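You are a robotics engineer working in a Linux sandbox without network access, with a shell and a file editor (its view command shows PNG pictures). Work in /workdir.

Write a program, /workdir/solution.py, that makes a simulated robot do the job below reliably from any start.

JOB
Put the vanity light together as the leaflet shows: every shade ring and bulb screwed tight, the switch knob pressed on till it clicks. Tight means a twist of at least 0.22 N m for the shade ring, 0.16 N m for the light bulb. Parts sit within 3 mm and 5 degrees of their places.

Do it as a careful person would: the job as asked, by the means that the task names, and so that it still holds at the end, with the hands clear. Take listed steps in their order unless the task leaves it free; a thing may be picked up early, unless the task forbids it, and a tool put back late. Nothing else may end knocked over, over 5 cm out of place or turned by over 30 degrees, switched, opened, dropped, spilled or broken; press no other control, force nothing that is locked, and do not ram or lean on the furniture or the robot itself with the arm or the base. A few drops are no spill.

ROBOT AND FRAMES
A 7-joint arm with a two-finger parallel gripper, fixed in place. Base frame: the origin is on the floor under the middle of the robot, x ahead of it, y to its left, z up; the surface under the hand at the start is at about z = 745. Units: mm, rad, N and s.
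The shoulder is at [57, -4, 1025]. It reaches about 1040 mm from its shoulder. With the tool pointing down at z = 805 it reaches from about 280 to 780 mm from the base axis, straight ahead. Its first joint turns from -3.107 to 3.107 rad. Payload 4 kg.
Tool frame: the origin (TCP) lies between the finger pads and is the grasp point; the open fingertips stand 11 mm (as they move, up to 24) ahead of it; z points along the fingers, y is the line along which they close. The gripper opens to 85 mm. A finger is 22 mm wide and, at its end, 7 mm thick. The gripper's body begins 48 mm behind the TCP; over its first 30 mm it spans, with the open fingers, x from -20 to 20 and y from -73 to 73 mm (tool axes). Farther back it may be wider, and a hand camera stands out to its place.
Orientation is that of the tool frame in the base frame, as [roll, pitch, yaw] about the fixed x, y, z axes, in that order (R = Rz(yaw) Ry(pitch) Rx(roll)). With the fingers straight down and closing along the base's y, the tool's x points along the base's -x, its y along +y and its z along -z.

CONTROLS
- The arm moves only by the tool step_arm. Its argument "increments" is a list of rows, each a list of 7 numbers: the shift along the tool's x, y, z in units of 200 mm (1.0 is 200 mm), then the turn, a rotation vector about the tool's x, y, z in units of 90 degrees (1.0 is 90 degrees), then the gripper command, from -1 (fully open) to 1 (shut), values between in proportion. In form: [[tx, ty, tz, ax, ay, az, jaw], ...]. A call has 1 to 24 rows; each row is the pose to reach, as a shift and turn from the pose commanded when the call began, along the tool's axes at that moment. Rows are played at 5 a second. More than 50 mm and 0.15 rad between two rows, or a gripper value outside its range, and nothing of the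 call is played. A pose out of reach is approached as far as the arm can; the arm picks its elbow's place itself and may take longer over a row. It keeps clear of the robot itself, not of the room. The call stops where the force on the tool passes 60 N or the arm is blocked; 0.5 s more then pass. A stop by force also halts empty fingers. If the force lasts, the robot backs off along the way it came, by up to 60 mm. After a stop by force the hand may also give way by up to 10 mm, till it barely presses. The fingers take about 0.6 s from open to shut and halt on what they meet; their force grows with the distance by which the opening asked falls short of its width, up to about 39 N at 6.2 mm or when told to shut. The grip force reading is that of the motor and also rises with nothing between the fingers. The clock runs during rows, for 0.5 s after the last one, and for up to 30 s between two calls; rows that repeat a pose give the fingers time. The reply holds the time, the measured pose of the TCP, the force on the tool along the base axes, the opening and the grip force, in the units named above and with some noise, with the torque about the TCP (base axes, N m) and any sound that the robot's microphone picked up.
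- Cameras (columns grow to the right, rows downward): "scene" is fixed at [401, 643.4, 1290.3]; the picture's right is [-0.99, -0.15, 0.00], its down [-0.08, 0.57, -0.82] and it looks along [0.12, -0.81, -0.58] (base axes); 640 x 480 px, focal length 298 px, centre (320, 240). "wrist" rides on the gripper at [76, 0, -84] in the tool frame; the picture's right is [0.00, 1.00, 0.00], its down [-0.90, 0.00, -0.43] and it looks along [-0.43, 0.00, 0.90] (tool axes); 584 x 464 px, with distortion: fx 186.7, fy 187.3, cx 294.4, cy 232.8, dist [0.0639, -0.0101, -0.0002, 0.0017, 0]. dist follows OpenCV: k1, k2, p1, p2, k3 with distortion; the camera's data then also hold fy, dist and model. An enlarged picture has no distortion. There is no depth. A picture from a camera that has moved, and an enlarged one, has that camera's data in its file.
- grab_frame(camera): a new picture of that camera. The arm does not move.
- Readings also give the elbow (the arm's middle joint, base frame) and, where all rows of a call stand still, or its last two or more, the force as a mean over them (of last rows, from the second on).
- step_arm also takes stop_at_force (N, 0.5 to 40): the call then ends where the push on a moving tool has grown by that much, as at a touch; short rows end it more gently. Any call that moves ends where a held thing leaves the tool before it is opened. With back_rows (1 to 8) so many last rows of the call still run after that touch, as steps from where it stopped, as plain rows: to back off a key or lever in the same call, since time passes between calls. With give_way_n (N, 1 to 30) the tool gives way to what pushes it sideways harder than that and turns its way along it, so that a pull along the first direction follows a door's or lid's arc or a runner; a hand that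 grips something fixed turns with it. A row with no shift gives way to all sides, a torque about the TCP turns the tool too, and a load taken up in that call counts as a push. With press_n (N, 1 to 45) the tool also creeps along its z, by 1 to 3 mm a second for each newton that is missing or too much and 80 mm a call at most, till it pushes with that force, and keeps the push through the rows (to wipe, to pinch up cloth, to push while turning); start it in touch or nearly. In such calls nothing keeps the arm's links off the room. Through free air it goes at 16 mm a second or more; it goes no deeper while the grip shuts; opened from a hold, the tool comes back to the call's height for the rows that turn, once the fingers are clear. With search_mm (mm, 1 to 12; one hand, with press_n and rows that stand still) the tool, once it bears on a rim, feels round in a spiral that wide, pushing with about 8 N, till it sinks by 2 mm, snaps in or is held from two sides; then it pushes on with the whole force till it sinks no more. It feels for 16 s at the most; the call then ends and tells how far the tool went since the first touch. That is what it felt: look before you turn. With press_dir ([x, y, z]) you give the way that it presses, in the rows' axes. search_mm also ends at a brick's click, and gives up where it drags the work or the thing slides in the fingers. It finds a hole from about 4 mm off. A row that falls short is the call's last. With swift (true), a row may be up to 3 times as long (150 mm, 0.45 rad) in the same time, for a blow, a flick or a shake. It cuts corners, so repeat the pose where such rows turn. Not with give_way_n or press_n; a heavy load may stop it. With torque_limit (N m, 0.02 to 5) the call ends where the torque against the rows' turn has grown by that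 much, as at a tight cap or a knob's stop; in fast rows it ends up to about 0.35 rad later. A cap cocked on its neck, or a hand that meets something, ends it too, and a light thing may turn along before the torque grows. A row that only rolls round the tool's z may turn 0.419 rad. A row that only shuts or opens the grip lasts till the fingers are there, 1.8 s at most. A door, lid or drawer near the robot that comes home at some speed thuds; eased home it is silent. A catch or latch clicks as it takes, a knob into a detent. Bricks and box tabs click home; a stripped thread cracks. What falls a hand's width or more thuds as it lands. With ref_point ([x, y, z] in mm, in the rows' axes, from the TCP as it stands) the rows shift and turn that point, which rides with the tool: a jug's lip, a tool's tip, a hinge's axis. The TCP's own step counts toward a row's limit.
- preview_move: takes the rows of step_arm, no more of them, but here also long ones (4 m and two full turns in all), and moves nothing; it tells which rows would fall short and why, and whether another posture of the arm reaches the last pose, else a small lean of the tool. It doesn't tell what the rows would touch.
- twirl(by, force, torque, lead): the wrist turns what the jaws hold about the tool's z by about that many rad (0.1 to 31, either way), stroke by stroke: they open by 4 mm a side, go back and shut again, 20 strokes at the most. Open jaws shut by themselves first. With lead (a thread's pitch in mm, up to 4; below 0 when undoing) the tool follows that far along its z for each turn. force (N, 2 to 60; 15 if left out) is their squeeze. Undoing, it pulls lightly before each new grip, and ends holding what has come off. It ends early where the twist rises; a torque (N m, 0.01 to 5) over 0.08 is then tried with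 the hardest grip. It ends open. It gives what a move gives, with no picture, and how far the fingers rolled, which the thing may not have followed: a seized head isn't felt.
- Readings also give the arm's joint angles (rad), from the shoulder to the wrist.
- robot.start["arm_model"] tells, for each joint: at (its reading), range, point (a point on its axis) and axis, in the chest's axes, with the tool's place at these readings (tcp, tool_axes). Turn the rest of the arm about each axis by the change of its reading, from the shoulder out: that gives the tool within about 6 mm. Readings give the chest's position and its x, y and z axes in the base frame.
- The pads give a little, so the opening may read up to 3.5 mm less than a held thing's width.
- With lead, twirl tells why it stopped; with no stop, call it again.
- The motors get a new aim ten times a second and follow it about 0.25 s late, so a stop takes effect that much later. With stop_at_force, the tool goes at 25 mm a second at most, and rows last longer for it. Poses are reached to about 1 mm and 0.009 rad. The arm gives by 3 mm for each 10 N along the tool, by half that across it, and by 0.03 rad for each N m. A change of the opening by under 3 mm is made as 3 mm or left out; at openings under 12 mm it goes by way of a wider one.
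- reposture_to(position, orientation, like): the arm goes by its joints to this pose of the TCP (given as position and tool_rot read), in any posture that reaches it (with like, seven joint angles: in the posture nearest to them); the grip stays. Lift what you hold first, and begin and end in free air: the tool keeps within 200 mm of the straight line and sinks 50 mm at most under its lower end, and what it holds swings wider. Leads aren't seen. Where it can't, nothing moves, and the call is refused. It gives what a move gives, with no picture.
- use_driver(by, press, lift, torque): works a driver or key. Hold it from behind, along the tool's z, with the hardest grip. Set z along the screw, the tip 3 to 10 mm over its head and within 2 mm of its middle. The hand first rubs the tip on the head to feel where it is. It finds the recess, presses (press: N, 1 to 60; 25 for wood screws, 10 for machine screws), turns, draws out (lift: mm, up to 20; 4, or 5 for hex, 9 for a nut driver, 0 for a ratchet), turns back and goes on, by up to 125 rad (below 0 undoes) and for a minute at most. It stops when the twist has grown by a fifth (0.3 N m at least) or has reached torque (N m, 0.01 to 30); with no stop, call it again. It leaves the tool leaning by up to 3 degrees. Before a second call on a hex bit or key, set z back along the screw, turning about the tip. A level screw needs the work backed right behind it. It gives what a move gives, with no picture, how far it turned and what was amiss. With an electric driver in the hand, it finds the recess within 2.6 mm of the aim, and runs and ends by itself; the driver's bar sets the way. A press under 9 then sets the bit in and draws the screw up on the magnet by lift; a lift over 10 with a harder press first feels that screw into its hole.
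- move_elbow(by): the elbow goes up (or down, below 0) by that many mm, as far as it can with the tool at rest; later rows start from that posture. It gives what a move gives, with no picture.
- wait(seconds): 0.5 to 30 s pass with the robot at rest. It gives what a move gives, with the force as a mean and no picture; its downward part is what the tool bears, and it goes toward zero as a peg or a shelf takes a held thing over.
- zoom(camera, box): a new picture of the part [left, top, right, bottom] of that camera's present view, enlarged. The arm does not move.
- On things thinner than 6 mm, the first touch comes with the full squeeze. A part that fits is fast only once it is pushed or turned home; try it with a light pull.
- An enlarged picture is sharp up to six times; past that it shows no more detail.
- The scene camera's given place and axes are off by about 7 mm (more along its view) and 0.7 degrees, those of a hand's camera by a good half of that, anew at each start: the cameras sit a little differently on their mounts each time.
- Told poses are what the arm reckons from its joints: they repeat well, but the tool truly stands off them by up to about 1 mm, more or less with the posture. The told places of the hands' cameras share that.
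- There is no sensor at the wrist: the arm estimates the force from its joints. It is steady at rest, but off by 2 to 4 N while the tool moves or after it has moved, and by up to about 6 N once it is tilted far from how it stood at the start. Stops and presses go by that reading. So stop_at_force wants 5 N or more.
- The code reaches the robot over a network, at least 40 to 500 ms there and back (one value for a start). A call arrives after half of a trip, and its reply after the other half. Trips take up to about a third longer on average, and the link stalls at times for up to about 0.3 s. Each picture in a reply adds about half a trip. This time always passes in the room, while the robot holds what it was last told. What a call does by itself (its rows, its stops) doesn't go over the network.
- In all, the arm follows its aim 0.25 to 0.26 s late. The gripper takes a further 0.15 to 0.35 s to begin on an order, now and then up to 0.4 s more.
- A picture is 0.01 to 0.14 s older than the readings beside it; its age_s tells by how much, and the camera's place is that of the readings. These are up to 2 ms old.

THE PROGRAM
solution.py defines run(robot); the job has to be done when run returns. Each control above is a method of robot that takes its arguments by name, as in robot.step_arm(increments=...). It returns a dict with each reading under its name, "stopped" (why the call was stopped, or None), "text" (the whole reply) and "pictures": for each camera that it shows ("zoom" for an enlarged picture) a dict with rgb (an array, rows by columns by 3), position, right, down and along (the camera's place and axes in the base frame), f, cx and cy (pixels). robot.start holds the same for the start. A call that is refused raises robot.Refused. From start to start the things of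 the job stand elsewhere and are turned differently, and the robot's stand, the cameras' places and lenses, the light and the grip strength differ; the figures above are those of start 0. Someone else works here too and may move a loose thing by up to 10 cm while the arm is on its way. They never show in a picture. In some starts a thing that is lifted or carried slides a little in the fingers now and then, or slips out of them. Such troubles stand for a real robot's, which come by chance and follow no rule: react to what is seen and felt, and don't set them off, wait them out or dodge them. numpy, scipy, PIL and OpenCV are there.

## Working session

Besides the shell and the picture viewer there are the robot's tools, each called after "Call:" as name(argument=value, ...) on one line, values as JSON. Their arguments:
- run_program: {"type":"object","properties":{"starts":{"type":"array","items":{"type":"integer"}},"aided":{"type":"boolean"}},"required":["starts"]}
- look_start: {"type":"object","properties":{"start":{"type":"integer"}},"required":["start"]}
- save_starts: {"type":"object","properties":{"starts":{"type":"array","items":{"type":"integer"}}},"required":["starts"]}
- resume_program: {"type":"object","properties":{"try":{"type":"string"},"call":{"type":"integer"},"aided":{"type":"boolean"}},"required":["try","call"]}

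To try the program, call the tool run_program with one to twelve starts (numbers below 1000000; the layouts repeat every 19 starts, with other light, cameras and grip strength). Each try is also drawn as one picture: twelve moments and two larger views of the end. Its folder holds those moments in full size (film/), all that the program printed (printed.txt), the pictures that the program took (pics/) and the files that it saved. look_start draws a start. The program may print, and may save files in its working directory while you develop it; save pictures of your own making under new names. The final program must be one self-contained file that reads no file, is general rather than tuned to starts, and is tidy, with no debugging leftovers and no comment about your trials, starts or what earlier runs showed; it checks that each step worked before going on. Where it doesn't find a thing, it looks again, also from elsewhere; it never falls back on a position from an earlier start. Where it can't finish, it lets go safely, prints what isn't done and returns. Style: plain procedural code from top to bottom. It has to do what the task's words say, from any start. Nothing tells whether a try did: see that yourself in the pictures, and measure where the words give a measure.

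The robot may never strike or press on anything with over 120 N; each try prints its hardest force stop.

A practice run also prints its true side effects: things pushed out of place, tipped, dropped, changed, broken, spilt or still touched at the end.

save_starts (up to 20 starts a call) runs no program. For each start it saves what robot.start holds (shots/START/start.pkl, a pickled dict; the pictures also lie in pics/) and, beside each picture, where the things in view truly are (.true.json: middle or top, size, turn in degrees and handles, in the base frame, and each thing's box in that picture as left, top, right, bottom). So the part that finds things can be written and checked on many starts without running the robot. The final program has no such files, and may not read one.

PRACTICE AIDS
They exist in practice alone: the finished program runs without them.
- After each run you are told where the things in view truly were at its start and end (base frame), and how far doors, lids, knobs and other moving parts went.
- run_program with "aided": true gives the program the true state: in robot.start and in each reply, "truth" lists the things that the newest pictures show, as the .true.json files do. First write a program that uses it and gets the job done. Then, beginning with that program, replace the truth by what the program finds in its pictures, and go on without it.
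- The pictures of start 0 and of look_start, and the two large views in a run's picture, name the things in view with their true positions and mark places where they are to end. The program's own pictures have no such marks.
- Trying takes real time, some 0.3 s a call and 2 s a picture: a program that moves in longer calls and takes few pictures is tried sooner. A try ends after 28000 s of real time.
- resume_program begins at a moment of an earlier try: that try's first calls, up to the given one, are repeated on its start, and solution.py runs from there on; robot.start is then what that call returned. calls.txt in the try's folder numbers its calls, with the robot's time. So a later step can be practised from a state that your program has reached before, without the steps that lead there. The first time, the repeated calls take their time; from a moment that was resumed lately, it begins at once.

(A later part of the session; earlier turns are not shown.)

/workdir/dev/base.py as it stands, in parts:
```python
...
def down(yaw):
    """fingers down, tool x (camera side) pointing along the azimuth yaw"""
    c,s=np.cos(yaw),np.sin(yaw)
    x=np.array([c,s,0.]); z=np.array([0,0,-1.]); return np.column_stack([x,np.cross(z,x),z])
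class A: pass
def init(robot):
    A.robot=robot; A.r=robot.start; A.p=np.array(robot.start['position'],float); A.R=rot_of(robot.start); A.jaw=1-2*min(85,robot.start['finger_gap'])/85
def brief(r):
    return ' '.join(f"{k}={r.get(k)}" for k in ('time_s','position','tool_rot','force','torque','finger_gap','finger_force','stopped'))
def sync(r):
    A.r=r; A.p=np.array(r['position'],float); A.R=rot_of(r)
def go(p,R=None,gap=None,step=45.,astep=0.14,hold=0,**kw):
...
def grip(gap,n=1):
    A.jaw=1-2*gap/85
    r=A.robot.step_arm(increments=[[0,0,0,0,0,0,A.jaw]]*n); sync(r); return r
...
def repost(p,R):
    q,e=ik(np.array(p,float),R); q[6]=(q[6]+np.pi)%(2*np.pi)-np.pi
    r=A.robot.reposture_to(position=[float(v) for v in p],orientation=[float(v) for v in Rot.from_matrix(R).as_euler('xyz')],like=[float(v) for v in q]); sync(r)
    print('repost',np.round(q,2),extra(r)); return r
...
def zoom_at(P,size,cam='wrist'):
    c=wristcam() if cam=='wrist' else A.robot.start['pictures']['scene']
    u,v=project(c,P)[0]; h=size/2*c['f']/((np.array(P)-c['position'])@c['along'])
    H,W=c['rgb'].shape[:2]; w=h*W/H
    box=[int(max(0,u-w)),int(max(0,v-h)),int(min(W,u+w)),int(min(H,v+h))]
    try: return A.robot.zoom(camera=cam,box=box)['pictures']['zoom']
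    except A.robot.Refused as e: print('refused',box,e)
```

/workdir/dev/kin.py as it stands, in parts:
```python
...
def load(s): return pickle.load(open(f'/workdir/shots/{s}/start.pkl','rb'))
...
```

View /workdir/v/a.png

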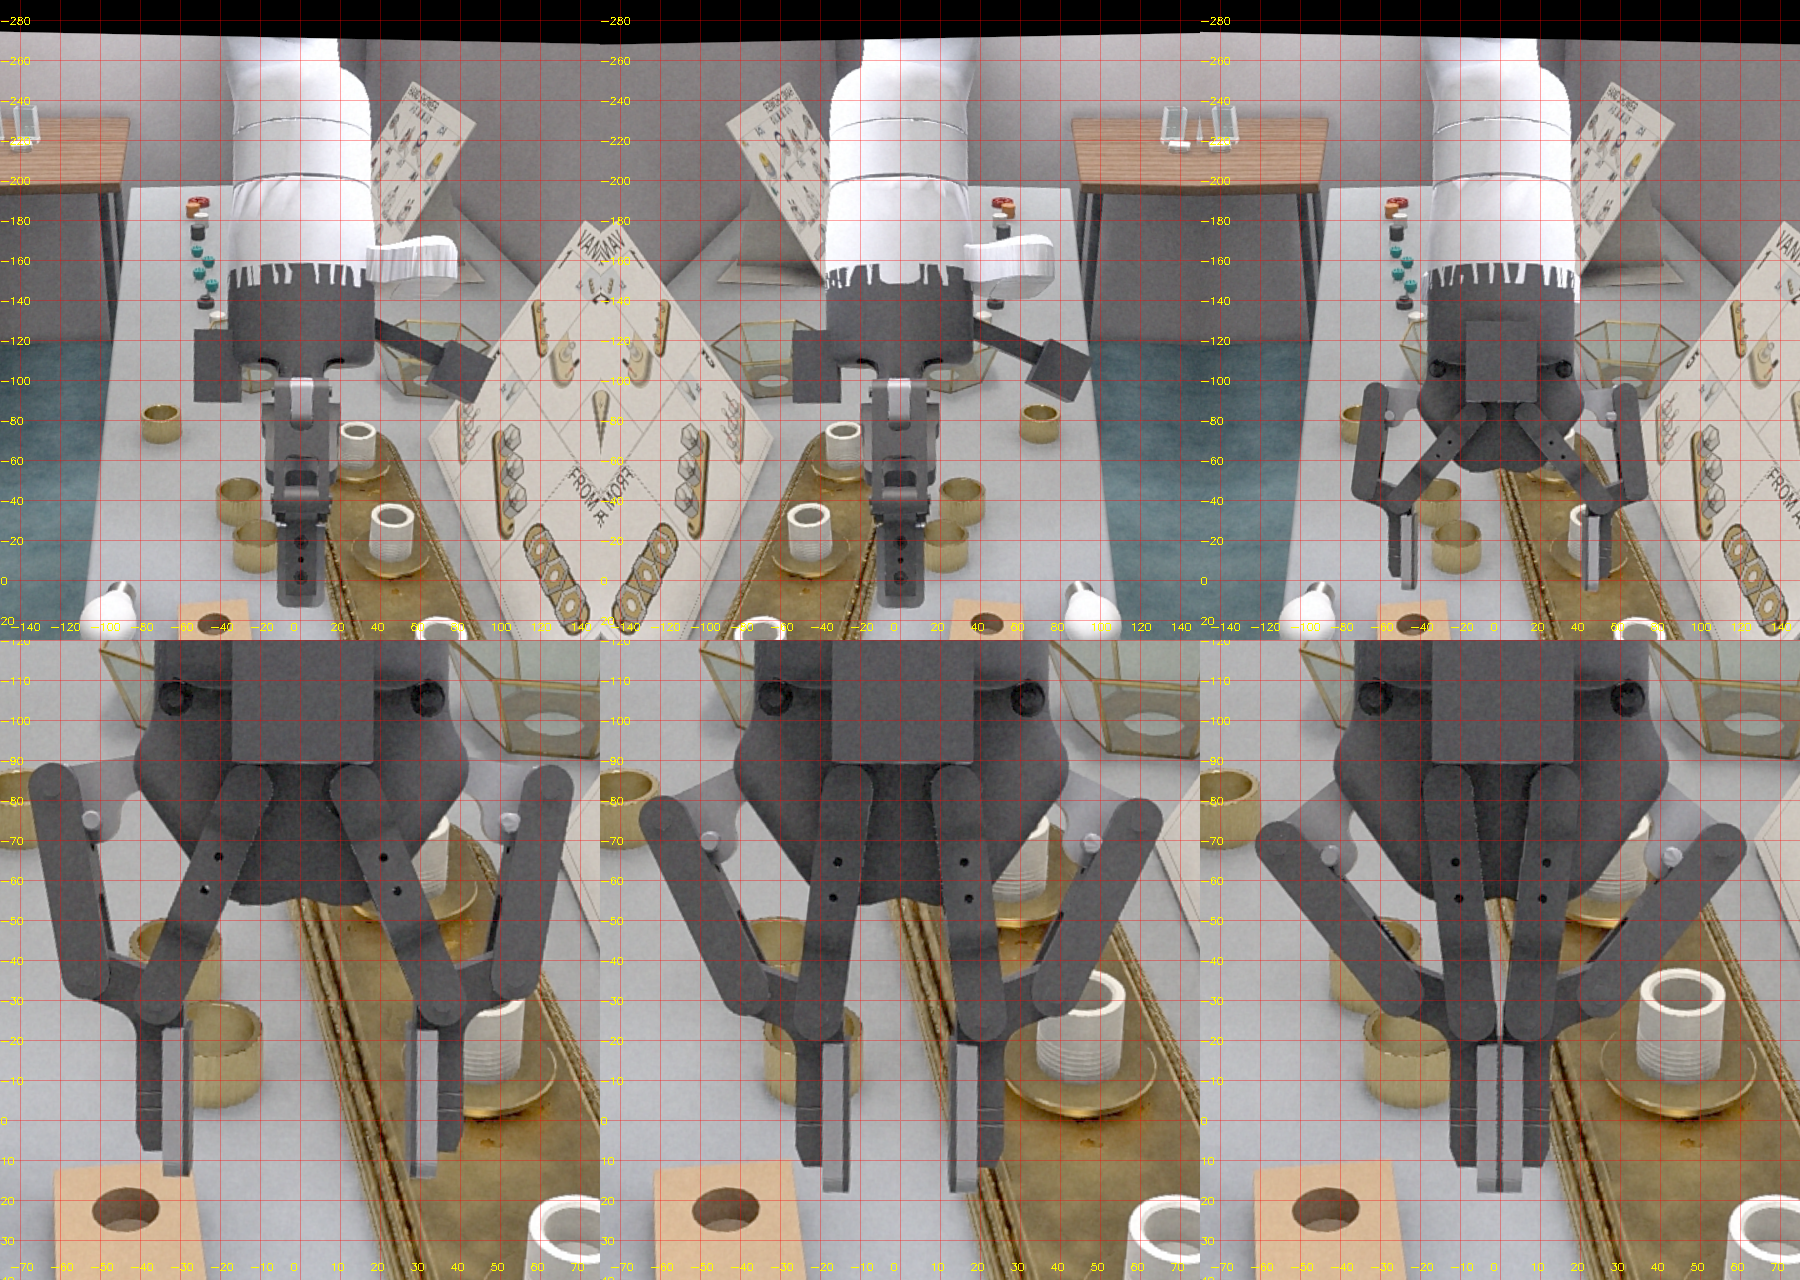

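```bash
cd /workdir
cat > dev/e1.py <<'E'
def run(robot):
    init(robot)
    log={}
    def view(cam,yaw,tilt,targets):
        R=down(yaw)@Rot.from_rotvec([0,tilt,0]).as_matrix(); p=np.array(cam)-R@np.array([76,0,-84.])
        r=go(p,R); r=go(p,R,hold=1); print(brief(r),r['joint angles'])
        for n,P,s in targets:
            z=zoom_at(P,s)
            if z is not None: log.setdefault(n,[]).append((z,A.p,A.R))
    repost([560,0,1000],down(0))
    st=('stem',[645,-75,780],50); s0=('s0',[646,10,800],100); s1=('s1',[649,172,800],100); kn=('knob',[568,-179,756],45)
    bu=('bulb',[646,-199,765],110); hb=('hb',[460,-35,790],120); sh=('shade',[453,-214,775],200); ho=('hole',[460,40,767],80)
    view([690,40,980],0,0,[st,s0,s1,hb,ho])
    view([640,140,980],1.57,0,[st,s0,s1])
    view([640,-40,980],-1.57,0,[st,s0,s1])
    view([520,40,980],-2.6,0,[st,s0,s1])
    view([690,-100,980],0,0.4,[st,s0,kn,bu])
    view([690,-170,960],0,0,[st,kn,bu,sh])
    view([540,-280,960],-1.3,0,[st,kn,bu,sh,hb])
    view([480,-130,980],1.3,0,[kn,bu,sh])
    view([460,130,950],1.5,0,[hb,ho,('ring',[386,-29,760],70)])
    view([470,-10,950],0,0,[hb,ho,('ring',[386,-29,760],70)])
    view([400,-100,950],-1.3,0,[hb,ho,('ring',[386,-29,760],70)])
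    pickle.dump(log,open('geo.pkl','wb'))
E
cat dev/base.py dev/e1.py > solution.py
```

```text
(no output)
```

Call:
run_program(starts=[2])

```text
start 2: the program ran to its end; ended at 55 s after 62 calls; force stops 0; side effects: none; picture: runs/007_start2/film.png
truly, at the start (base frame, mm): lamp bar middle [649.0, 172.0, 781.0], turned -91.0 degrees; glass shade middle [620.0, 589.0, 775.0], turned -83.0 degrees; glass shade middle [432.0, 493.0, 775.0], turned 101.0 degrees; glass shade middle [453.0, -214.0, 775.0], turned -88.0 degrees; shade ring middle [476.0, 331.0, 760.0], turned -94.0 degrees; light bulb middle [541.0, 131.0, 765.0], turned 28.0 degrees; shade ring middle [386.0, -29.0, 760.0], turned -23.0 degrees; light bulb middle [646.0, -199.0, 765.0], turned 12.0 degrees; shade ring middle [450.0, 251.0, 760.0], turned 20.0 degrees; light bulb middle [460.0, -35.0, 790.0], turned -90.0 degrees; switch knob middle [568.0, -179.0, 756.0], turned -159.0 degrees; bulb holder middle [460.0, 40.0, 756.0], turned -90.0 degrees; leaflet middle [891.0, 83.0, 878.0], turned -93.0 degrees
truly, at the end (base frame, mm): lamp bar middle [649.0, 172.0, 781.0], turned -91.0 degrees; glass shade middle [620.0, 589.0, 775.0], turned -83.0 degrees; glass shade middle [432.0, 493.0, 775.0], turned 101.0 degrees; glass shade middle [453.0, -214.0, 775.0], turned -88.0 degrees; shade ring middle [476.0, 331.0, 760.0], turned -94.0 degrees; light bulb middle [541.0, 131.0, 765.0], turned 28.0 degrees; shade ring middle [386.0, -29.0, 760.0], turned -23.0 degrees; light bulb middle [646.0, -199.0, 765.0], turned 12.0 degrees; shade ring middle [450.0, 251.0, 760.0], turned 20.0 degrees; light bulb middle [460.0, -35.0, 790.0], turned -90.0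 degrees; switch knob middle [568.0, -179.0, 756.0], turned -159.0 degrees; bulb holder middle [460.0, 40.0, 756.0], turned -90.0 degrees
t angles: [-0.023, 0.489, -0.03, 1.361, 0.014, 1.292, -0.005]
time_s=10.8 position=[613.9, 40.4, 896.8] tool_rot=[-3.14, 0.0, 0.002] force=[0.6, 0.8, -0.5] torque=[-0.09, 0.04, -0.02] finger_gap=85.1 finger_force=0.1 stopped=None [0.056, 0.707, -0.026, 1.319, 0.017, 1.114, -0.082]
time_s=15.3 position=[640.3, 63.7, 895.2] tool_rot=[3.138, 0.003, 1.566] force=[0.0, 0.5, 0.0] torque=[0.08, 0.0, -0.03] finger_gap=85.1 finger_force=0.0 stopped=None [-0.086, 0.81, -0.4, 1.187, 0.311, 1.199, 1.251]
time_s=21.8 position=[639.9, 36.2, 896.5] tool_rot=[3.138, 0.004, -1.571] force=[1.0, 1.0, 0.3] torque=[0.01, 0.06, -0.04] finger_gap=85.1 finger_force=0.1 stopped=None [0.237, 0.78, 0.36, 1.211, -0.272, 1.201, -1.445]
time_s=25.4 position=[585.4, 79.3, 896.2] tool_rot=[3.138, -0.002, -2.595] force=[0.7, 0.7, -1.2] torque=[0.06, 0.11, -0.11] finger_gap=85.1 finger_force=0.1 stopped=None [0.501, 0.71, 0.623, 1.436, -0.436, 1.136, -2.402]
time_s=31.2 position=[651.7, -99.7, 872.6] tool_rot=[-3.138, -0.398, 0.002] force=[0.0, 0.2, -0.7] torque=[0.19, -0.04, 0.02] finger_gap=85.1 finger_force=0.0 stopped=None [-0.365, 0.644, -0.237, 1.66, 0.134, 0.463, 0.096]
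time_s=34.1 position=[613.7, -170.1, 875.5] tool_rot=[3.136, -0.004, -0.002] force=[0.3, -0.5, 0.0] torque=[0.18, 0.12, -0.02] finger_gap=85.1 finger_force=0.0 stopped=None [-0.361, 0.785, -0.124, 1.246, 0.103, 1.112, 0.227]
time_s=38.1 position=[520.2, -206.5, 875.6] tool_rot=[3.141, 0.0, -1.297] force=[1.3, 0.4, 0.0] torque=[0.16, 0.27, -0.05] finger_gap=85.1 finger_force=0.1 stopped=None [-0.293, 0.628, 0.209, 1.562, -0.148, 0.967, -0.747]
time_s=44.0 position=[458.9, -202.7, 895.5] tool_rot=[-3.137, 0.002, 1.293] force=[0.7, 1.0, 0.6] torque=[0.0, 0.06, -0.11] finger_gap=85.1 finger_force=0.1 stopped=None [-0.798, 0.548, -0.487, 1.717, 0.305, 0.956, 1.487]
time_s=47.1 position=[454.9, 54.5, 865.8] tool_rot=[-3.14, -0.002, 1.497] force=[-1.0, -0.4, -0.5] torque=[0.23, -0.11, -0.04] finger_gap=85.1 finger_force=0.1 stopped=None [-0.251, 0.515, -0.536, 1.92, 0.354, 0.801, 1.021]
time_s=51.2 position=[394.2, -9.9, 866.5] tool_rot=[3.141, 0.001, 0.004] force=[0.9, 1.5, -0.8] torque=[-0.08, 0.14, -0.16] finger_gap=85.1 finger_force=0.1 stopped=None [-0.145, 0.344, -0.14, 2.129, 0.075, 0.674, -0.042]
time_s=55.1 position=[379.7, -26.9, 865.6] tool_rot=[3.138, -0.005, -1.298] force=[0.9, 1.2, 0.3] torque=[-0.01, 0.18, -0.15] finger_gap=85.1 finger_force=0.0 stopped=None [0.084, 0.314, 0.206, 2.182, -0.094, 0.656, -1.11]
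```

```bash
cd /workdir; cat > dev/show.py <<'E'
import pickle,cv2,numpy as np
def tile(ims,cols,path,w=440):
    ims=[cv2.resize(i,(w,int(w*i.shape[0]/i.shape[1])),interpolation=cv2.INTER_AREA) for i in ims]
    h=max(i.shape[0] for i in ims)
    W=np.zeros((h*((len(ims)+cols-1)//cols),w*cols,3),np.uint8)
    for k,i in enumerate(ims): W[(k//cols)*h:(k//cols)*h+i.shape[0],(k%cols)*w:(k%cols)*w+w]=i
    cv2.imwrite(path,W[...,::-1])
E
python3 - <<'E'
import sys; sys.path.insert(0,'dev')
from show import *
L=pickle.load(open('runs/007_start2/geo.pkl','rb'))
print({k:len(v) for k,v in L.items()})
tile([v[0]['rgb'] for k in ('stem','s0','hb','ring','shade') for v in L[k]],6,'v/a.png',300)
E
```

```text
{'stem': 7, 's0': 5, 's1': 4, 'hb': 5, 'hole': 4, 'knob': 4, 'bulb': 4, 'shade': 3, 'ring': 3}
```

View /workdir/v/a.png

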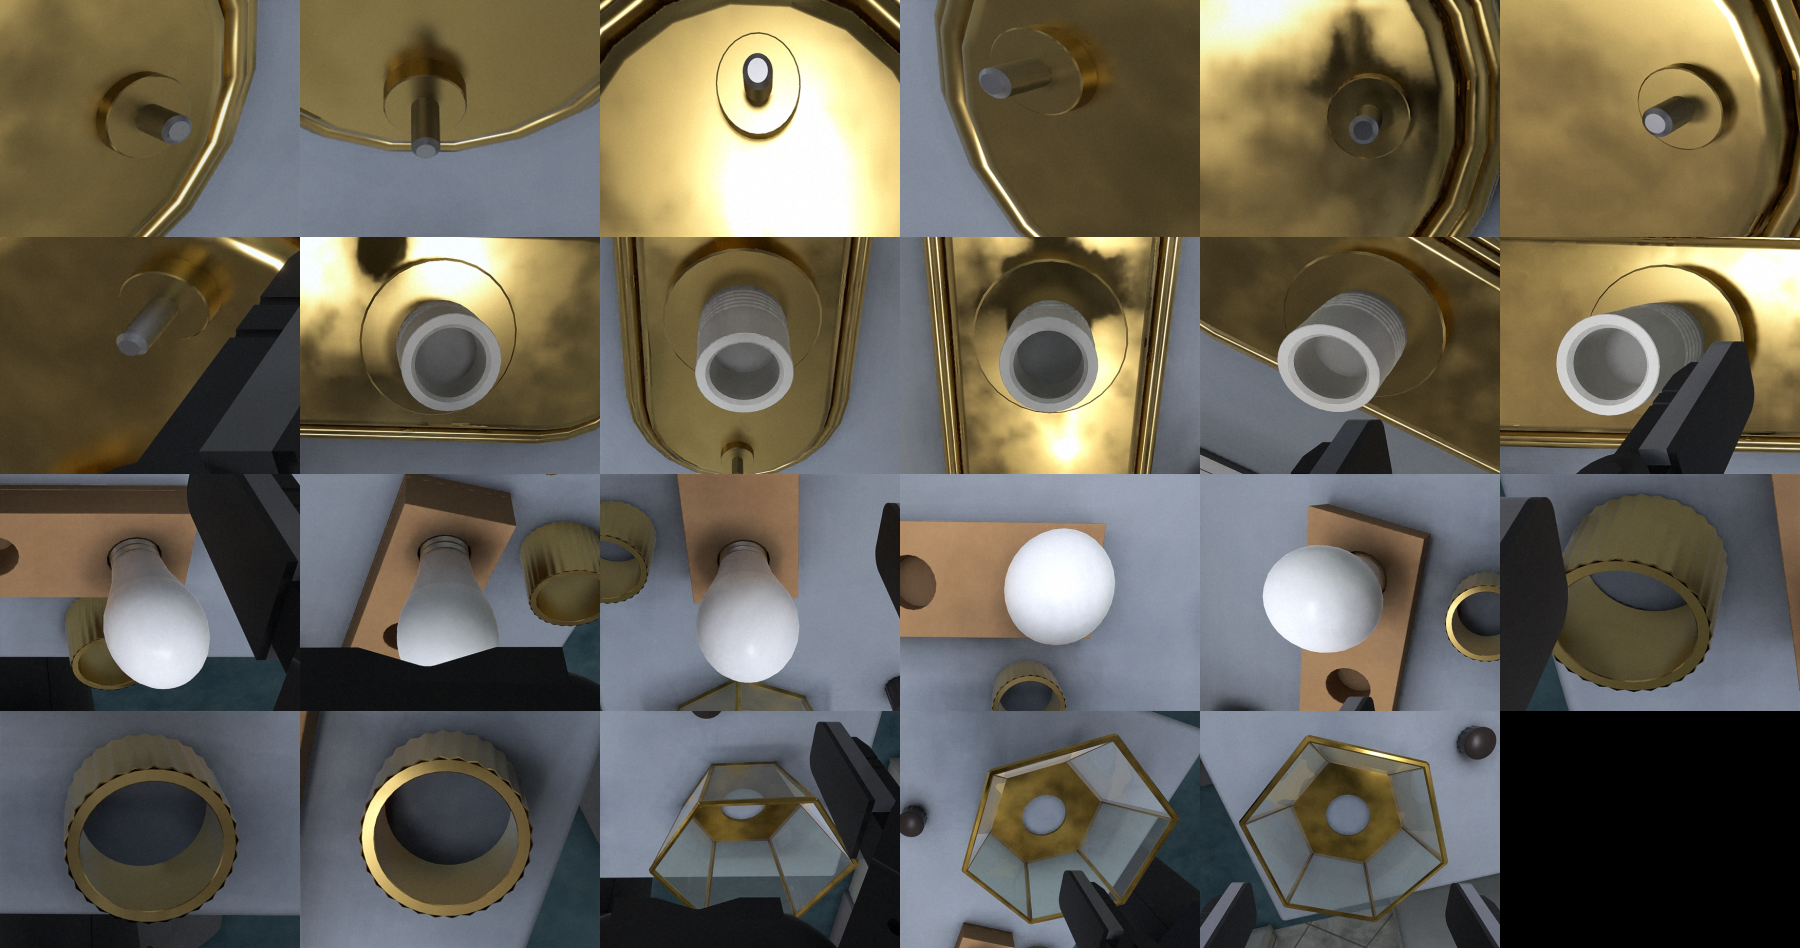

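```bash
cd /workdir; cat > dev/vis0.py <<'E'
import numpy as np,cv2,pickle
from scipy.optimize import least_squares
from scipy.spatial.transform import Rotation as Rot
from show import tile
np.set_printoptions(precision=2,suppress=True,linewidth=150)
def cam(pic,e):
    C=np.column_stack([pic['right'],pic['down'],pic['along']])
    return pic['position']+C@e[:3], C@Rot.from_rotvec(e[3:]/200).as_matrix()
def proj(pic,P,e):
    o,C=cam(pic,e); Q=(P-o)@C
    return np.column_stack([pic['cx']+pic['f']*Q[:,0]/Q[:,2],pic['cy']+pic['f']*Q[:,1]/Q[:,2]])
def circle(c,r,n=72):
    a=np.arange(n)*2*np.pi/n; u=np.column_stack([np.cos(a),np.sin(a),0*a]); t=np.column_stack([-np.sin(a),np.cos(a),0*a])
    return c+r*u,t
def img(pic):
    if 'g' not in pic: pic['g']=cv2.GaussianBlur(np.sqrt(pic['rgb'].astype(np.float32)/255),(0,0),1.0)
    return pic['g']
def normals(pic,P,T,e):
    u=proj(pic,P,e); t=proj(pic,P+T*.1,e)-u; t/=np.linalg.norm(t,axis=1)[:,None]
    return u,np.column_stack([-t[:,1],t[:,0]])
def edges(pic,P,T,e,reach):
    u,n=normals(pic,P,T,e); s=np.arange(-reach-1,reach+1.01,.5)
    xy=(u[:,None]+n[:,None]*s[None,:,None]).astype(np.float32)
    v=cv2.remap(img(pic),xy[...,0],xy[...,1],cv2.INTER_LINEAR,borderMode=cv2.BORDER_REPLICATE)
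    g=np.linalg.norm(v[:,4:]-v[:,:-4],axis=2); k=g.argmax(1)
    ok=(k>0)&(k<g.shape[1]-1)&(g.max(1)>.015)
    return u+n*s[2:-2][k][:,None],n,ok
def search(pic,P,T,e,rng):
    u,n=normals(pic,P,T,e); g=img(pic)
    gx=cv2.Sobel(g,-1,1,0)/8; gy=cv2.Sobel(g,-1,0,1)/8
    pad=rng+400; gx=np.pad(gx,((pad,pad),(pad,pad),(0,0)));gy=np.pad(gy,((pad,pad),(pad,pad),(0,0)))
    S=0
    for (x,y),(a,b) in zip(np.round(u).astype(int)+pad,n):
        sl=np.s_[y-rng:y+rng+1,x-rng:x+rng+1]
        m=np.linalg.norm(gx[sl]*a+gy[sl]*b,axis=2); S=S+m/(m+.02)
    k=np.unravel_index(S.argmax(),S.shape); return np.array([k[1]-rng,k[0]-rng]),S.max()/len(u)
def draw(pic,P,e):
    im=pic['rgb'].copy()
    for u in proj(pic,P,e): cv2.circle(im,tuple(int(round(v)) for v in u),1,(255,0,0),-1)
    return im
def cat(*a): return np.vstack([x[0] for x in a]),np.vstack([x[1] for x in a])
def fit(pics,model,x0,e,reaches=(12,8,5,3,3)):
    x=np.array(x0,float)
    for reach in reaches:
        obs=[edges(p,*model(x,p),e,reach) for p in pics]
        f=lambda x: np.concatenate([((proj(p,model(x,p)[0],e)-q)*n).sum(1)[ok] for p,(q,n,ok) in zip(pics,obs)])
        s=least_squares(f,x,loss='cauchy',f_scale=max(1,reach/4)); x=s.x
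    return x,np.median(np.abs(s.fun))
E
cat > dev/g1.py <<'E'
from vis0 import *
L=pickle.load(open('/workdir/runs/007_start2/geo.pkl','rb'))
e=np.zeros(6); obs=[]; ims=[]
for j,(k,c) in enumerate((('s0',[646,12,817]),('s1',[649,172,817]))):
    for pic,p,R in L[k]:
        m=lambda x,p=None: cat(circle(np.r_[x[:2],817],x[2]),circle(np.r_[x[:2],817],x[3]))
        x=np.r_[c[:2],19,15.]
        d,s=search(pic,*m(x),e,45)
        u=proj(pic,np.array([c],float),e)[0]+d
        x[:2]=least_squares(lambda x:proj(pic,np.array([[x[0],x[1],817]]),e)[0]-u,c[:2]).x
        x,res=fit([pic],m,x,e,(8,5,3,3)); print(k,x,s,res, (pic['position']-p)@R)
        obs.append((j,pic,edges(pic,*m(x),e,3))); ims.append(draw(pic,m(x)[0],e))
def f(x):
    out=[]
    for j,pic,(q,n,ok) in obs:
        c=np.r_[x[6+2*j:8+2*j],x[10]]
        out.append(((proj(pic,cat(circle(c,x[11]),circle(c,x[12]))[0],x[:6])-q)*n).sum(1)[ok])
    return np.concatenate(out)
s=least_squares(f,np.r_[e,646,12,649,172,817,19,15],loss='soft_l1'); print(s.x,np.median(np.abs(s.fun)))
np.save('/workdir/dev/e.npy',s.x[:6])
tile(ims,5,'/workdir/v/a.png',360)
E
cd dev; python3 g1.py
```

```text
s0 [645.    11.61  18.94  15.17] 0.718164627211174 0.014878645184331985 [ 76.5    0.82 -85.6 ]
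s0 [642.4   11.9   18.97  15.19] 0.7121452430313204 0.4713873025693994 [ 75.94  -0.46 -85.73]
s0 [644.18  10.12  19.28  14.55] 0.595537351728078 0.7317051597970716 [ 77.56   0.69 -85.31]
s0 [642.74   8.82  19.04  15.19] 0.5935561705579194 0.43990337787908207 [ 77.74  -0.02 -85.25]
s0 [645.46  12.92  19.19  15.36] 0.694310371670976 0.471544765818156 [ 76.62   0.77 -85.49]
s1 [649.5  172.44  19.1   15.27] 0.6966251917154564 0.4952983793605218 [ 76.5    0.82 -85.6 ]
s1 [647.11 171.99  18.82  15.1 ] 0.696381989105679 0.031578602774100586 [ 75.94  -0.46 -85.73]
s1 [649.35 170.07  19.07  15.19] 0.7668282854946601 0.5083949370275925 [ 77.56   0.69 -85.31]
s1 [647.06 168.57  18.93  15.1 ] 0.7419582697299871 0.49212173868257253 [ 77.74  -0.02 -85.25]
[ -1.38   1.7    0.15   0.6    2.57  -1.28 643.89  10.88 646.93 171.19 816.95  18.99  15.16] 0.5369829457216754
```

```bash
cd /workdir/dev; python3 - <<'E'
s=open('vis0.py').read()
s=s.replace("    return u+n*s[2:-2][k][:,None],n,ok","    i=np.arange(len(k)); k=np.clip(k,1,g.shape[1]-2); a,b,c=g[i,k-1],g[i,k],g[i,k+1]\n    return u+n*(s[2:-2][k]+.25*(a-c)/np.minimum(a-2*b+c,-1e-9)*ok)[:,None],n,ok")
open('vis0.py','w').write(s)
E
python3 g1.py | tail -1; cat > g2.py <<'E'
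from vis0 import *
L=pickle.load(open('/workdir/runs/007_start2/geo.pkl','rb')); e=np.load('e.npy')
for s in range(6):
    st=pickle.load(open(f'/workdir/shots/{s}/start.pkl','rb')); R=Rot.from_euler('xyz',st['tool_rot']).as_matrix(); w=st['pictures']['wrist']
    print((w['position']-st['position'])@R, w['along']@R,w['right']@R)
ims=[]
def run(name,keys,m,x0,reaches=(25,16,10,6,4,3,3)):
    pics=[L[k][i][0] for k,idx in keys for i in idx]
    x,res=fit(pics,m,x0,e,reaches); print(name,x,res)
    ims.extend(draw(p,m(x,p)[0],e) for p in pics[:2]); return x
run('flange',[('s0',range(4))],lambda x,p:circle(x[:3],x[3]),[643.9,10.9,777,36])
run('stem',[('stem',(0,1,2,3,4,5))],lambda x,p:circle(x[:3],x[3],30),[642.3,-77.5,788,2])
run('collar',[('stem',(0,1,2,3,4,5))],lambda x,p:circle(x[:3],x[3],40),[642.3,-77.5,774,8])
run('ring',[('ring',(1,2))],lambda x,p:cat(circle(x[:3],x[3]),circle(x[:3],x[4])),[385,-29,775,22.7,19.5],(12,8,5,3,3))
run('hole',[('hole',(0,1,2,3))],lambda x,p:circle(x[:3],x[3]),[460,40,767,15])
run('shadehole',[('shade',(1,2))],lambda x,p:circle(x[:3],x[3]),[453,-214,747,20],(12,8,5,3,3))
run('knob',[('knob',(0,1,2,3))],lambda x,p:circle(x[:3],x[3]),[568,-179,766,11.5])
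def hexa(c,a,yaw,n=14):
    P=[];T=[]
    for k in range(6):
        b=yaw+np.pi/6+k*np.pi/3; u=np.array([np.cos(b),np.sin(b),0]); t=np.array([-u[1],u[0],0])
        for s in np.linspace(-.5,.5,n): P.append(c+a*u+a*s*t);T.append(t)
    return np.array(P),np.array(T)
run('rim',[('shade',(1,2))],lambda x,p:hexa(x[:3],x[3],x[4]),[452.5,-214,804,67.5,np.radians(-88)],(5,4,3,3))
run('floor',[('shade',(1,2))],lambda x,p:hexa(x[:3],x[3],x[4]),[452.5,-214,747,44,np.radians(-88)],(10,8,5,4,3,3))
tile(ims,5,'/workdir/v/a.png',360)
E
python3 g2.py
```

```text
[ -1.39   1.71   0.16   0.61   2.59  -1.28 643.89  10.88 646.92 171.19 816.94  18.98  15.16] 0.5184390734442961
[ 77.5   0.6 -84.2] [-0.43  0.    0.9 ] [-0.  1. -0.]
[ 77.2    0.62 -85.2 ] [-0.43 -0.    0.9 ] [-0.  1.  0.]
[ 77.39  -0.72 -85.42] [-0.43 -0.    0.9 ] [-0.  1.  0.]
[ 76.17  -0.4  -84.95] [-0.43  0.    0.9 ] [0. 1. 0.]
[ 75.87  -0.66 -85.25] [-0.43 -0.    0.9 ] [0. 1. 0.]
[ 75.7   -0.46 -85.5 ] [-0.43  0.    0.9 ] [-0.  1. -0.]
flange [643.41  11.06 777.9   35.7 ] 0.9331313476653709
stem [642.23 -76.41 788.84   2.  ] 0.6161843792448041
collar [642.53 -79.41 772.29   7.34] 1.2224511724456575
ring [384.2  -30.54 775.36  23.08  19.85] 0.716861090995081
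hole [458.22  39.03 767.48  14.17] 0.5774460381180484
shadehole [ 451.35 -214.72  745.38   19.95] 0.2925593272611374
knob [ 566.68 -179.82  763.94   11.93] 0.650257440332699
rim [ 451.6  -214.79  803.77   67.87   -1.53] 0.27814174727794283
floor [ 451.38 -214.77  747.41   44.08   -1.53] 0.22317761517205992
```

View /workdir/v/a.png

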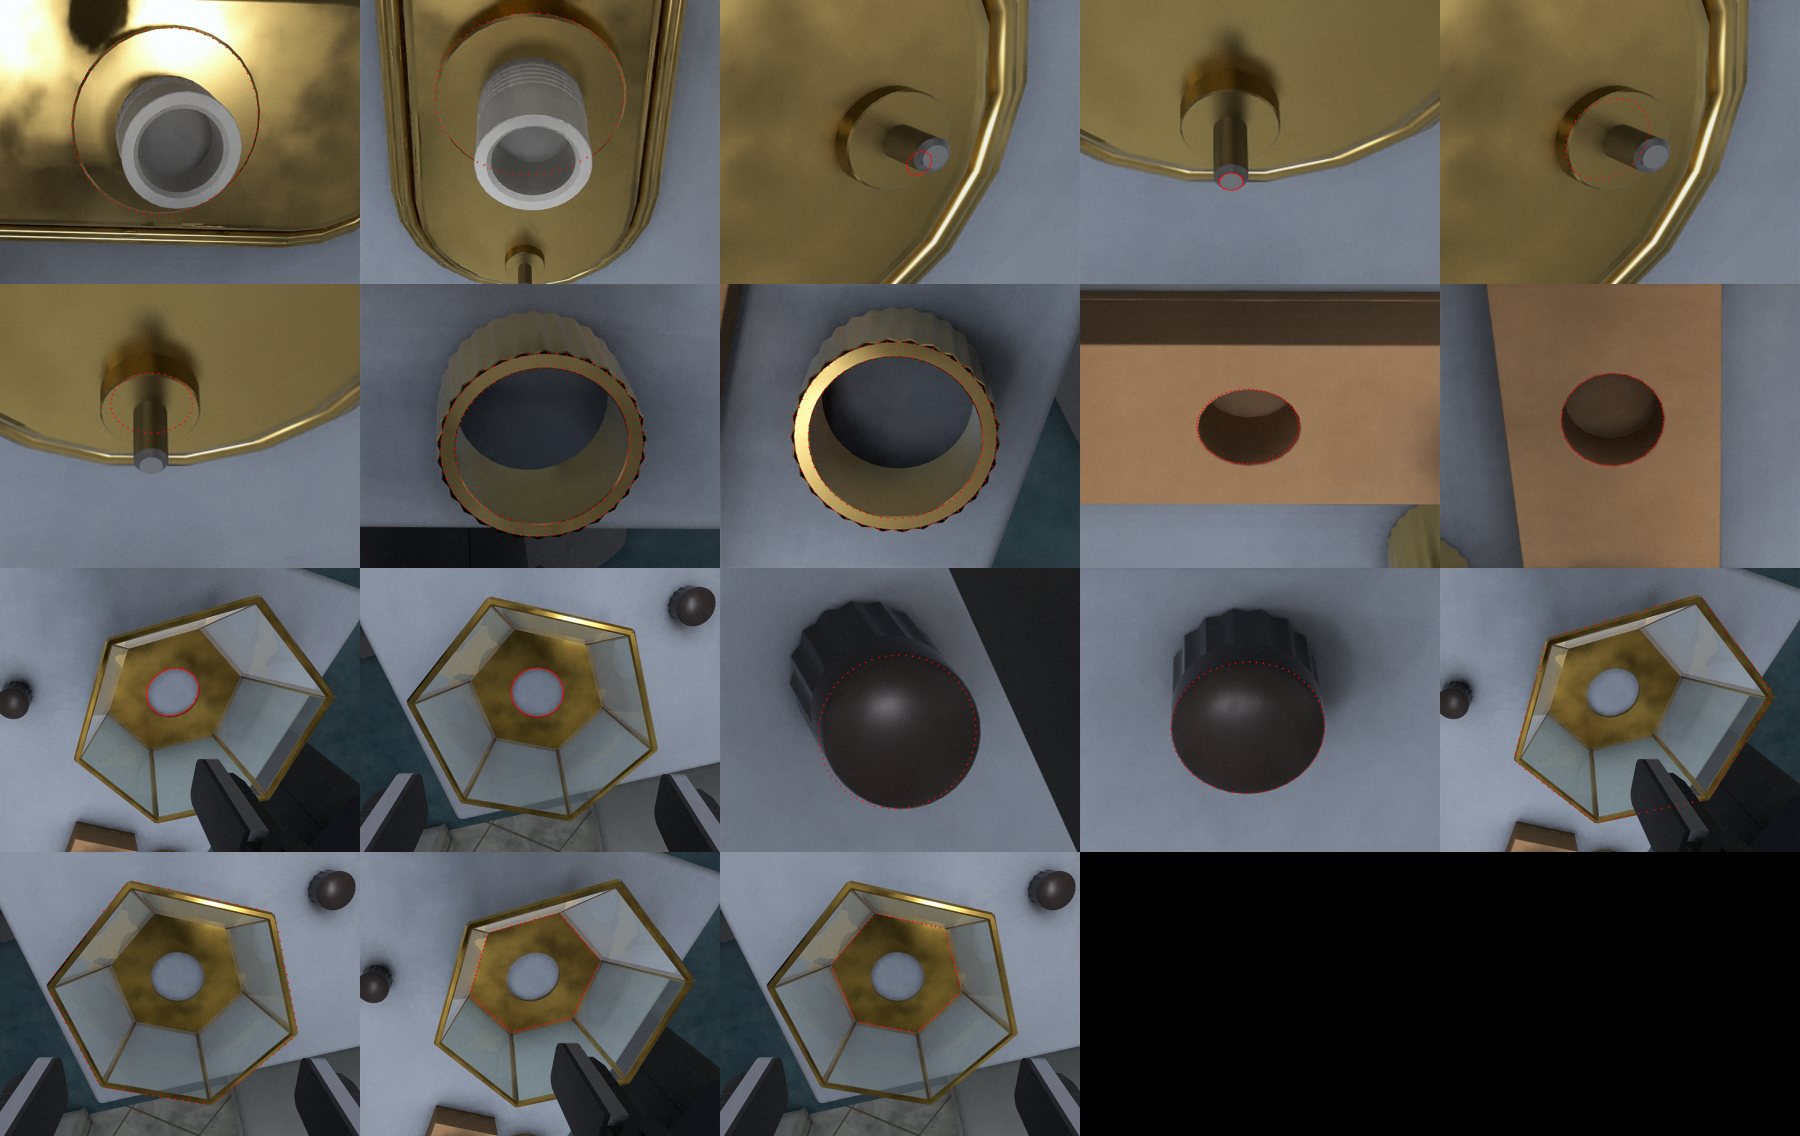

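```bash
cd /workdir/dev; cat > g3.py <<'E'
from vis0 import *
L=pickle.load(open('/workdir/runs/007_start2/geo.pkl','rb')); e=np.load('e.npy')
def tri(obs):
    f=lambda x: np.concatenate([proj(p,x[None],e)[0]-np.array(u) for p,u in obs]); s=least_squares(f,[640,-70,780.]); return s.x,s.fun
k=584/300
S=[v[0] for v in L['stem']]
x,r=tri([(S[0],(178.5*k,130*k)),(S[1],(126*k,150*k)),(S[2],(158*k,70*k)),(S[3],(91*k,82*k)),(S[4],(163*k,130*k)),(S[5],(155*k,124*k))]); print(x,r)
x,res=fit(S[:6],lambda x,p:circle(x[:3],x[3],30),np.r_[x,2],e,(6,4,3,3)); print('stem',x,res)
y,res=fit(S[:6],lambda x,p:circle(x[:3],x[3],50),np.r_[x[:2],775,8.5],e,(20,12,6,4,3,3)); print('collar',y,res)
# bulb silhouette in the plane through its axis
pic=L['bulb'][1][0]; o,C=cam(pic,e); print(o)
u,v=np.meshgrid(np.arange(1000),np.arange(640))
t=np.radians(11); az=np.radians(-90)
out=[]
ax=np.array([np.cos(az)*np.cos(t),np.sin(az)*np.cos(t),np.sin(t)]); side=np.cross([0,0,1.],ax); side/=np.linalg.norm(side)
P=np.array([644.3,-199.9,765.1])+((u-500)/10).reshape(-1,1)*ax+((v-320)/10).reshape(-1,1)*side
uv=proj(pic,P,e).reshape(640,1000,2).astype(np.float32)
im=cv2.remap(pic['rgb'],uv[...,0],uv[...,1],cv2.INTER_CUBIC)
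for g in range(-50,51,5):
    ov=im.copy(); cv2.line(ov,(500+10*g,0),(500+10*g,640),(255,0,0)); cv2.line(ov,(0,320+10*g),(1000,320+10*g),(255,0,0)); im=cv2.addWeighted(ov,.3,im,.7,0)
    cv2.putText(im,str(g),(490+10*g,630),0,.4,(255,255,0)); cv2.putText(im,str(g),(0,324+10*g),0,.4,(255,255,0))
cv2.imwrite('/workdir/v/a.png',im[...,::-1])
E
python3 g3.py
```

```text
[641.97 -81.18 784.15] [-4.26  4.43 -3.54  0.16 -0.86  2.36 -4.74  4.15  0.02 -0.24  4.04 -4.01]
stem [641.98 -81.17 785.12   2.02] 0.5649421490299333
collar [641.81 -81.07 772.22   8.85] 1.0881586976629016
[ 687.99 -169.2   962.08]
```

View /workdir/v/a.png

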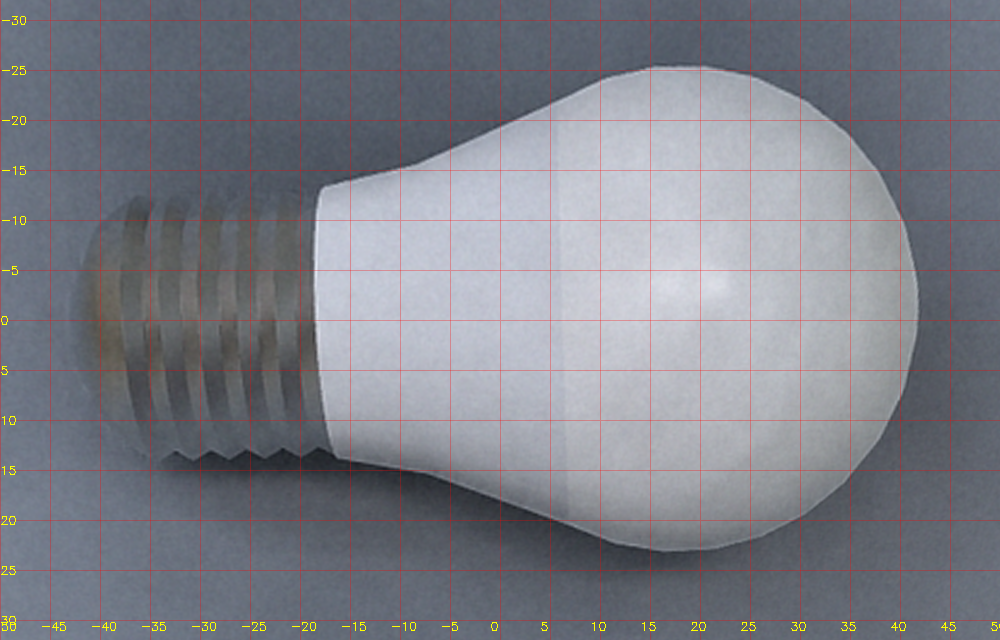

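```bash
cd /workdir
cat > dev/e1.py <<'E'
def say(tag,r): print(tag,'::',' | '.join(l for l in r['text'].split('\n') if l.split(':')[0] not in ('chest position','chest axes','elbow','joint angles',"joints allow a turn about the tool's z of")))
def at(p,R=None,gap=None):
    go(p,R,gap); return go(p,R,hold=1)
def truth(name):
    r=A.robot.grab_frame(camera='scene'); print([(t['centre'],t['yaw'],t['tilt']) for t in r.get('truth',[]) if t['name']==name])
def still(n=3,**kw):
    r=A.robot.step_arm(increments=[[0,0,0,0,0,0,A.jaw]]*n,**kw); sync(r); return r
D=np.array([.45,.8,0])
def run(robot):
    init(robot)
    repost([560,0,1000],down(0))
    kn=np.array([566.7,-179.8,773])+D; st=np.array([642,-81.2,813])+D
    R=down(1.0); at(kn+[0,0,60],R,45); say('at',at(kn,R)); say('grip',grip(0)); robot.grab_frame(camera='wrist')
    go(kn+[0,0,70]); zoom_at(A.p+A.R[:,2]*18,60); go(st+[0,0,30]); say('over',at(st+[0,0,3])); zoom_at(A.p+A.R[:,2]*25,70)
    say('touch',go(st+[0,0,-18],step=2,stop_at_force=8)); zoom_at(A.p+A.R[:,2]*25,70)
    say('press',still(8,press_n=20)); say('press',still(8,press_n=35)); zoom_at(A.p+A.R[:,2]*25,70)
    say('open',grip(45)); go(A.p+[0,0,100]); truth('switch knob'); zoom_at([642,-81,785],60)
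    # shade: wall facing -x
    c=np.array([451.5,-214.8,745])+D; b=-1.533-np.pi/2
    u=np.array([np.cos(b),np.sin(b),0]); sl=np.radians(20)
    z=-u*np.sin(sl)+np.array([0,0,-np.cos(sl)]); y=u*np.cos(sl)+np.array([0,0,-np.sin(sl)])
    R=np.column_stack([np.cross(y,z),y,z])
    g=c+u*65.5+[0,0,60]+z*8
    go(g-z*70,R,30); say('pre',at(g-z*40,R)); say('at',at(g,R)); robot.grab_frame(camera='wrist')
    say('grip',grip(0)); robot.grab_frame(camera='wrist'); truth('glass shade')
    say('lift',at(g+[0,0,100])); robot.grab_frame(camera='wrist'); zoom_at(c+[0,0,100],120); truth('glass shade')
    s0=np.array([643.9,10.9,778])+D; off=g-c
    R2=Rot.from_rotvec([0,0,np.radians(-91.08)+1.533]).as_matrix()
    off=R2@off; R=R2@R
    go(s0+off+[0,0,67],R); say('over',at(s0+off+[0,0,44],R)); zoom_at(s0+[0,0,44],120); truth('glass shade')
    say('down',go(s0+off+[0,0,-4],R,step=4,stop_at_force=8)); truth('glass shade')
    say('open',grip(25)); say('back',go(A.p-A.R[:,2]*60)); truth('glass shade'); robot.grab_frame(camera='wrist')
E
cat dev/base.py dev/e1.py > solution.py
```

```text
(no output)
```

Call:
run_program(starts=[2], aided=true)

```text
start 2: the program ran to its end; ended at 54 s after 47 calls; force stops 1, the hardest at 60 N; side effects: none; picture: runs/008_start2/film.png
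truly, at the start (base frame, mm): lamp bar middle [649.0, 172.0, 781.0], turned -91.0 degrees; glass shade middle [620.0, 589.0, 775.0], turned -83.0 degrees; glass shade middle [432.0, 493.0, 775.0], turned 101.0 degrees; glass shade middle [453.0, -214.0, 775.0], turned -88.0 degrees; shade ring middle [476.0, 331.0, 760.0], turned -94.0 degrees; light bulb middle [541.0, 131.0, 765.0], turned 28.0 degrees; shade ring middle [386.0, -29.0, 760.0], turned -23.0 degrees; light bulb middle [646.0, -199.0, 765.0], turned 12.0 degrees; shade ring middle [450.0, 251.0, 760.0], turned 20.0 degrees; light bulb middle [460.0, -35.0, 790.0], turned -90.0 degrees; switch knob middle [568.0, -179.0, 756.0], turned -159.0 degrees; bulb holder middle [460.0, 40.0, 756.0], turned -90.0 degrees; leaflet middle [891.0, 83.0, 878.0], turned -93.0 degrees
truly, at the end (base frame, mm): lamp bar middle [649.0, 172.0, 781.0], turned -91.0 degrees; glass shade middle [620.0, 589.0, 775.0], turned -83.0 degrees; glass shade middle [432.0, 493.0, 775.0], turned 101.0 degrees; glass shade middle [645.0, 11.0, 809.0], turned -91.0 degrees; shade ring middle [476.0, 331.0, 760.0], turned -94.0 degrees; light bulb middle [541.0, 131.0, 765.0], turned 28.0 degrees; shade ring middle [386.0, -29.0, 760.0], turned -23.0 degrees; light bulb middle [646.0, -199.0, 765.0], turned 12.0 degrees; shade ring middle [450.0, 251.0, 760.0], turned 20.0 degrees; light bulb middle [460.0, -35.0, 790.0], turned -90.0 degrees; switch knob middle [645.0, -80.0, 783.0], turned -153.0 degrees; bulb holder middle [460.0, 40.0, 756.0], turned -90.0 degrees; leaflet middle [891.0, 83.0, 878.0], turned -93.0 degrees
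 far: 1, the hardest at 60 N
at :: time_s: 37.5 | position: [388.9, -216.2, 798.2] | tool_rot: [-2.793, 0.0, -1.533] | force: [1.3, 0.9, 0.1] | torque: [0.09, 0.1, -0.07] | finger_gap: 30.1 | finger_force: 0.1 | stops so far: 1, the hardest at 60 N
grip :: time_s: 39.0 | position: [389.4, -216.0, 797.9] | tool_rot: [-2.789, 0.0, -1.532] | force: [0.3, 0.7, -0.3] | mean force: [0.63, 0.85, -0.06] | torque: [0.13, -0.02, -0.07] | finger_gap: 2.9 | finger_force: 35.1 | stops so far: 1, the hardest at 60 N
[([620.0, 589.0, 775.0], -83.0, 0), ([432.0, 493.0, 775.0], 101.0, 0), ([453.0, -214.0, 775.0], -88.0, 1)]
lift :: time_s: 41.4 | position: [389.4, -216.0, 897.2] | tool_rot: [-2.791, 0.001, -1.533] | force: [-1.1, 0.9, -1.1] | torque: [0.03, -0.01, -0.19] | finger_gap: 2.9 | finger_force: 35.3 | stops so far: 1, the hardest at 60 N
[([620.0, 589.0, 775.0], -83.0, 0), ([432.0, 493.0, 775.0], 101.0, 0), ([453.0, -214.0, 875.0], -88.0, 1)]
over :: time_s: 47.7 | position: [581.4, 12.8, 873.7] | tool_rot: [-2.792, -0.002, -1.593] | force: [0.3, 0.4, -0.7] | torque: [0.03, 0.36, -0.12] | finger_gap: 2.9 | finger_force: 34.8 | stops so far: 1, the hardest at 60 N
[([620.0, 589.0, 775.0], -83.0, 0), ([432.0, 493.0, 775.0], 101.0, 0), ([645.0, 11.0, 851.0], -91.0, 0)]
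STOP stopped in row 12: the force on the tool changed by as much as was asked; the commanded pose now lies on the row's line, as far along as the tool got
down :: time_s: 51.2 | position: [582.0, 12.0, 831.4] | tool_rot: [-2.787, 0.002, -1.592] | force: [0.1, 1.1, 1.2] | torque: [-0.03, 0.06, -0.05] | finger_gap: 2.9 | finger_force: 35.2 | stops so far: 1, the hardest at 60 N | stopped in row 12: the force on the tool changed by as much as was asked; the commanded pose now lies on the row's line, as far along as the tool got
[([620.0, 589.0, 775.0], -83.0, 0), ([432.0, 493.0, 775.0], 101.0, 0), ([646.0, 11.0, 810.0], -91.0, 1)]
open :: time_s: 52.5 | position: [580.7, 12.6, 831.4] | tool_rot: [-2.798, 0.005, -1.592] | force: [0.8, 0.5, -0.1] | mean force: [0.65, 0.74, 0.13] | torque: [0.16, -0.01, 0.0] | finger_gap: 24.8 | finger_force: 0.1 | stops so far: 1, the hardest at 60 N
back :: time_s: 53.5 | position: [560.1, 12.0, 888.2] | tool_rot: [-2.796, 0.007, -1.59] | force: [1.9, 0.6, -1.1] | torque: [-0.08, 0.33, -0.2] | finger_gap: 24.8 | finger_force: 0.1 | stops so far: 1, the hardest at 60 N
[([620.0, 589.0, 775.0], -83.0, 0), ([432.0, 493.0, 775.0], 101.0, 0), ([645.0, 11.0, 809.0], -91.0, 0)]
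```

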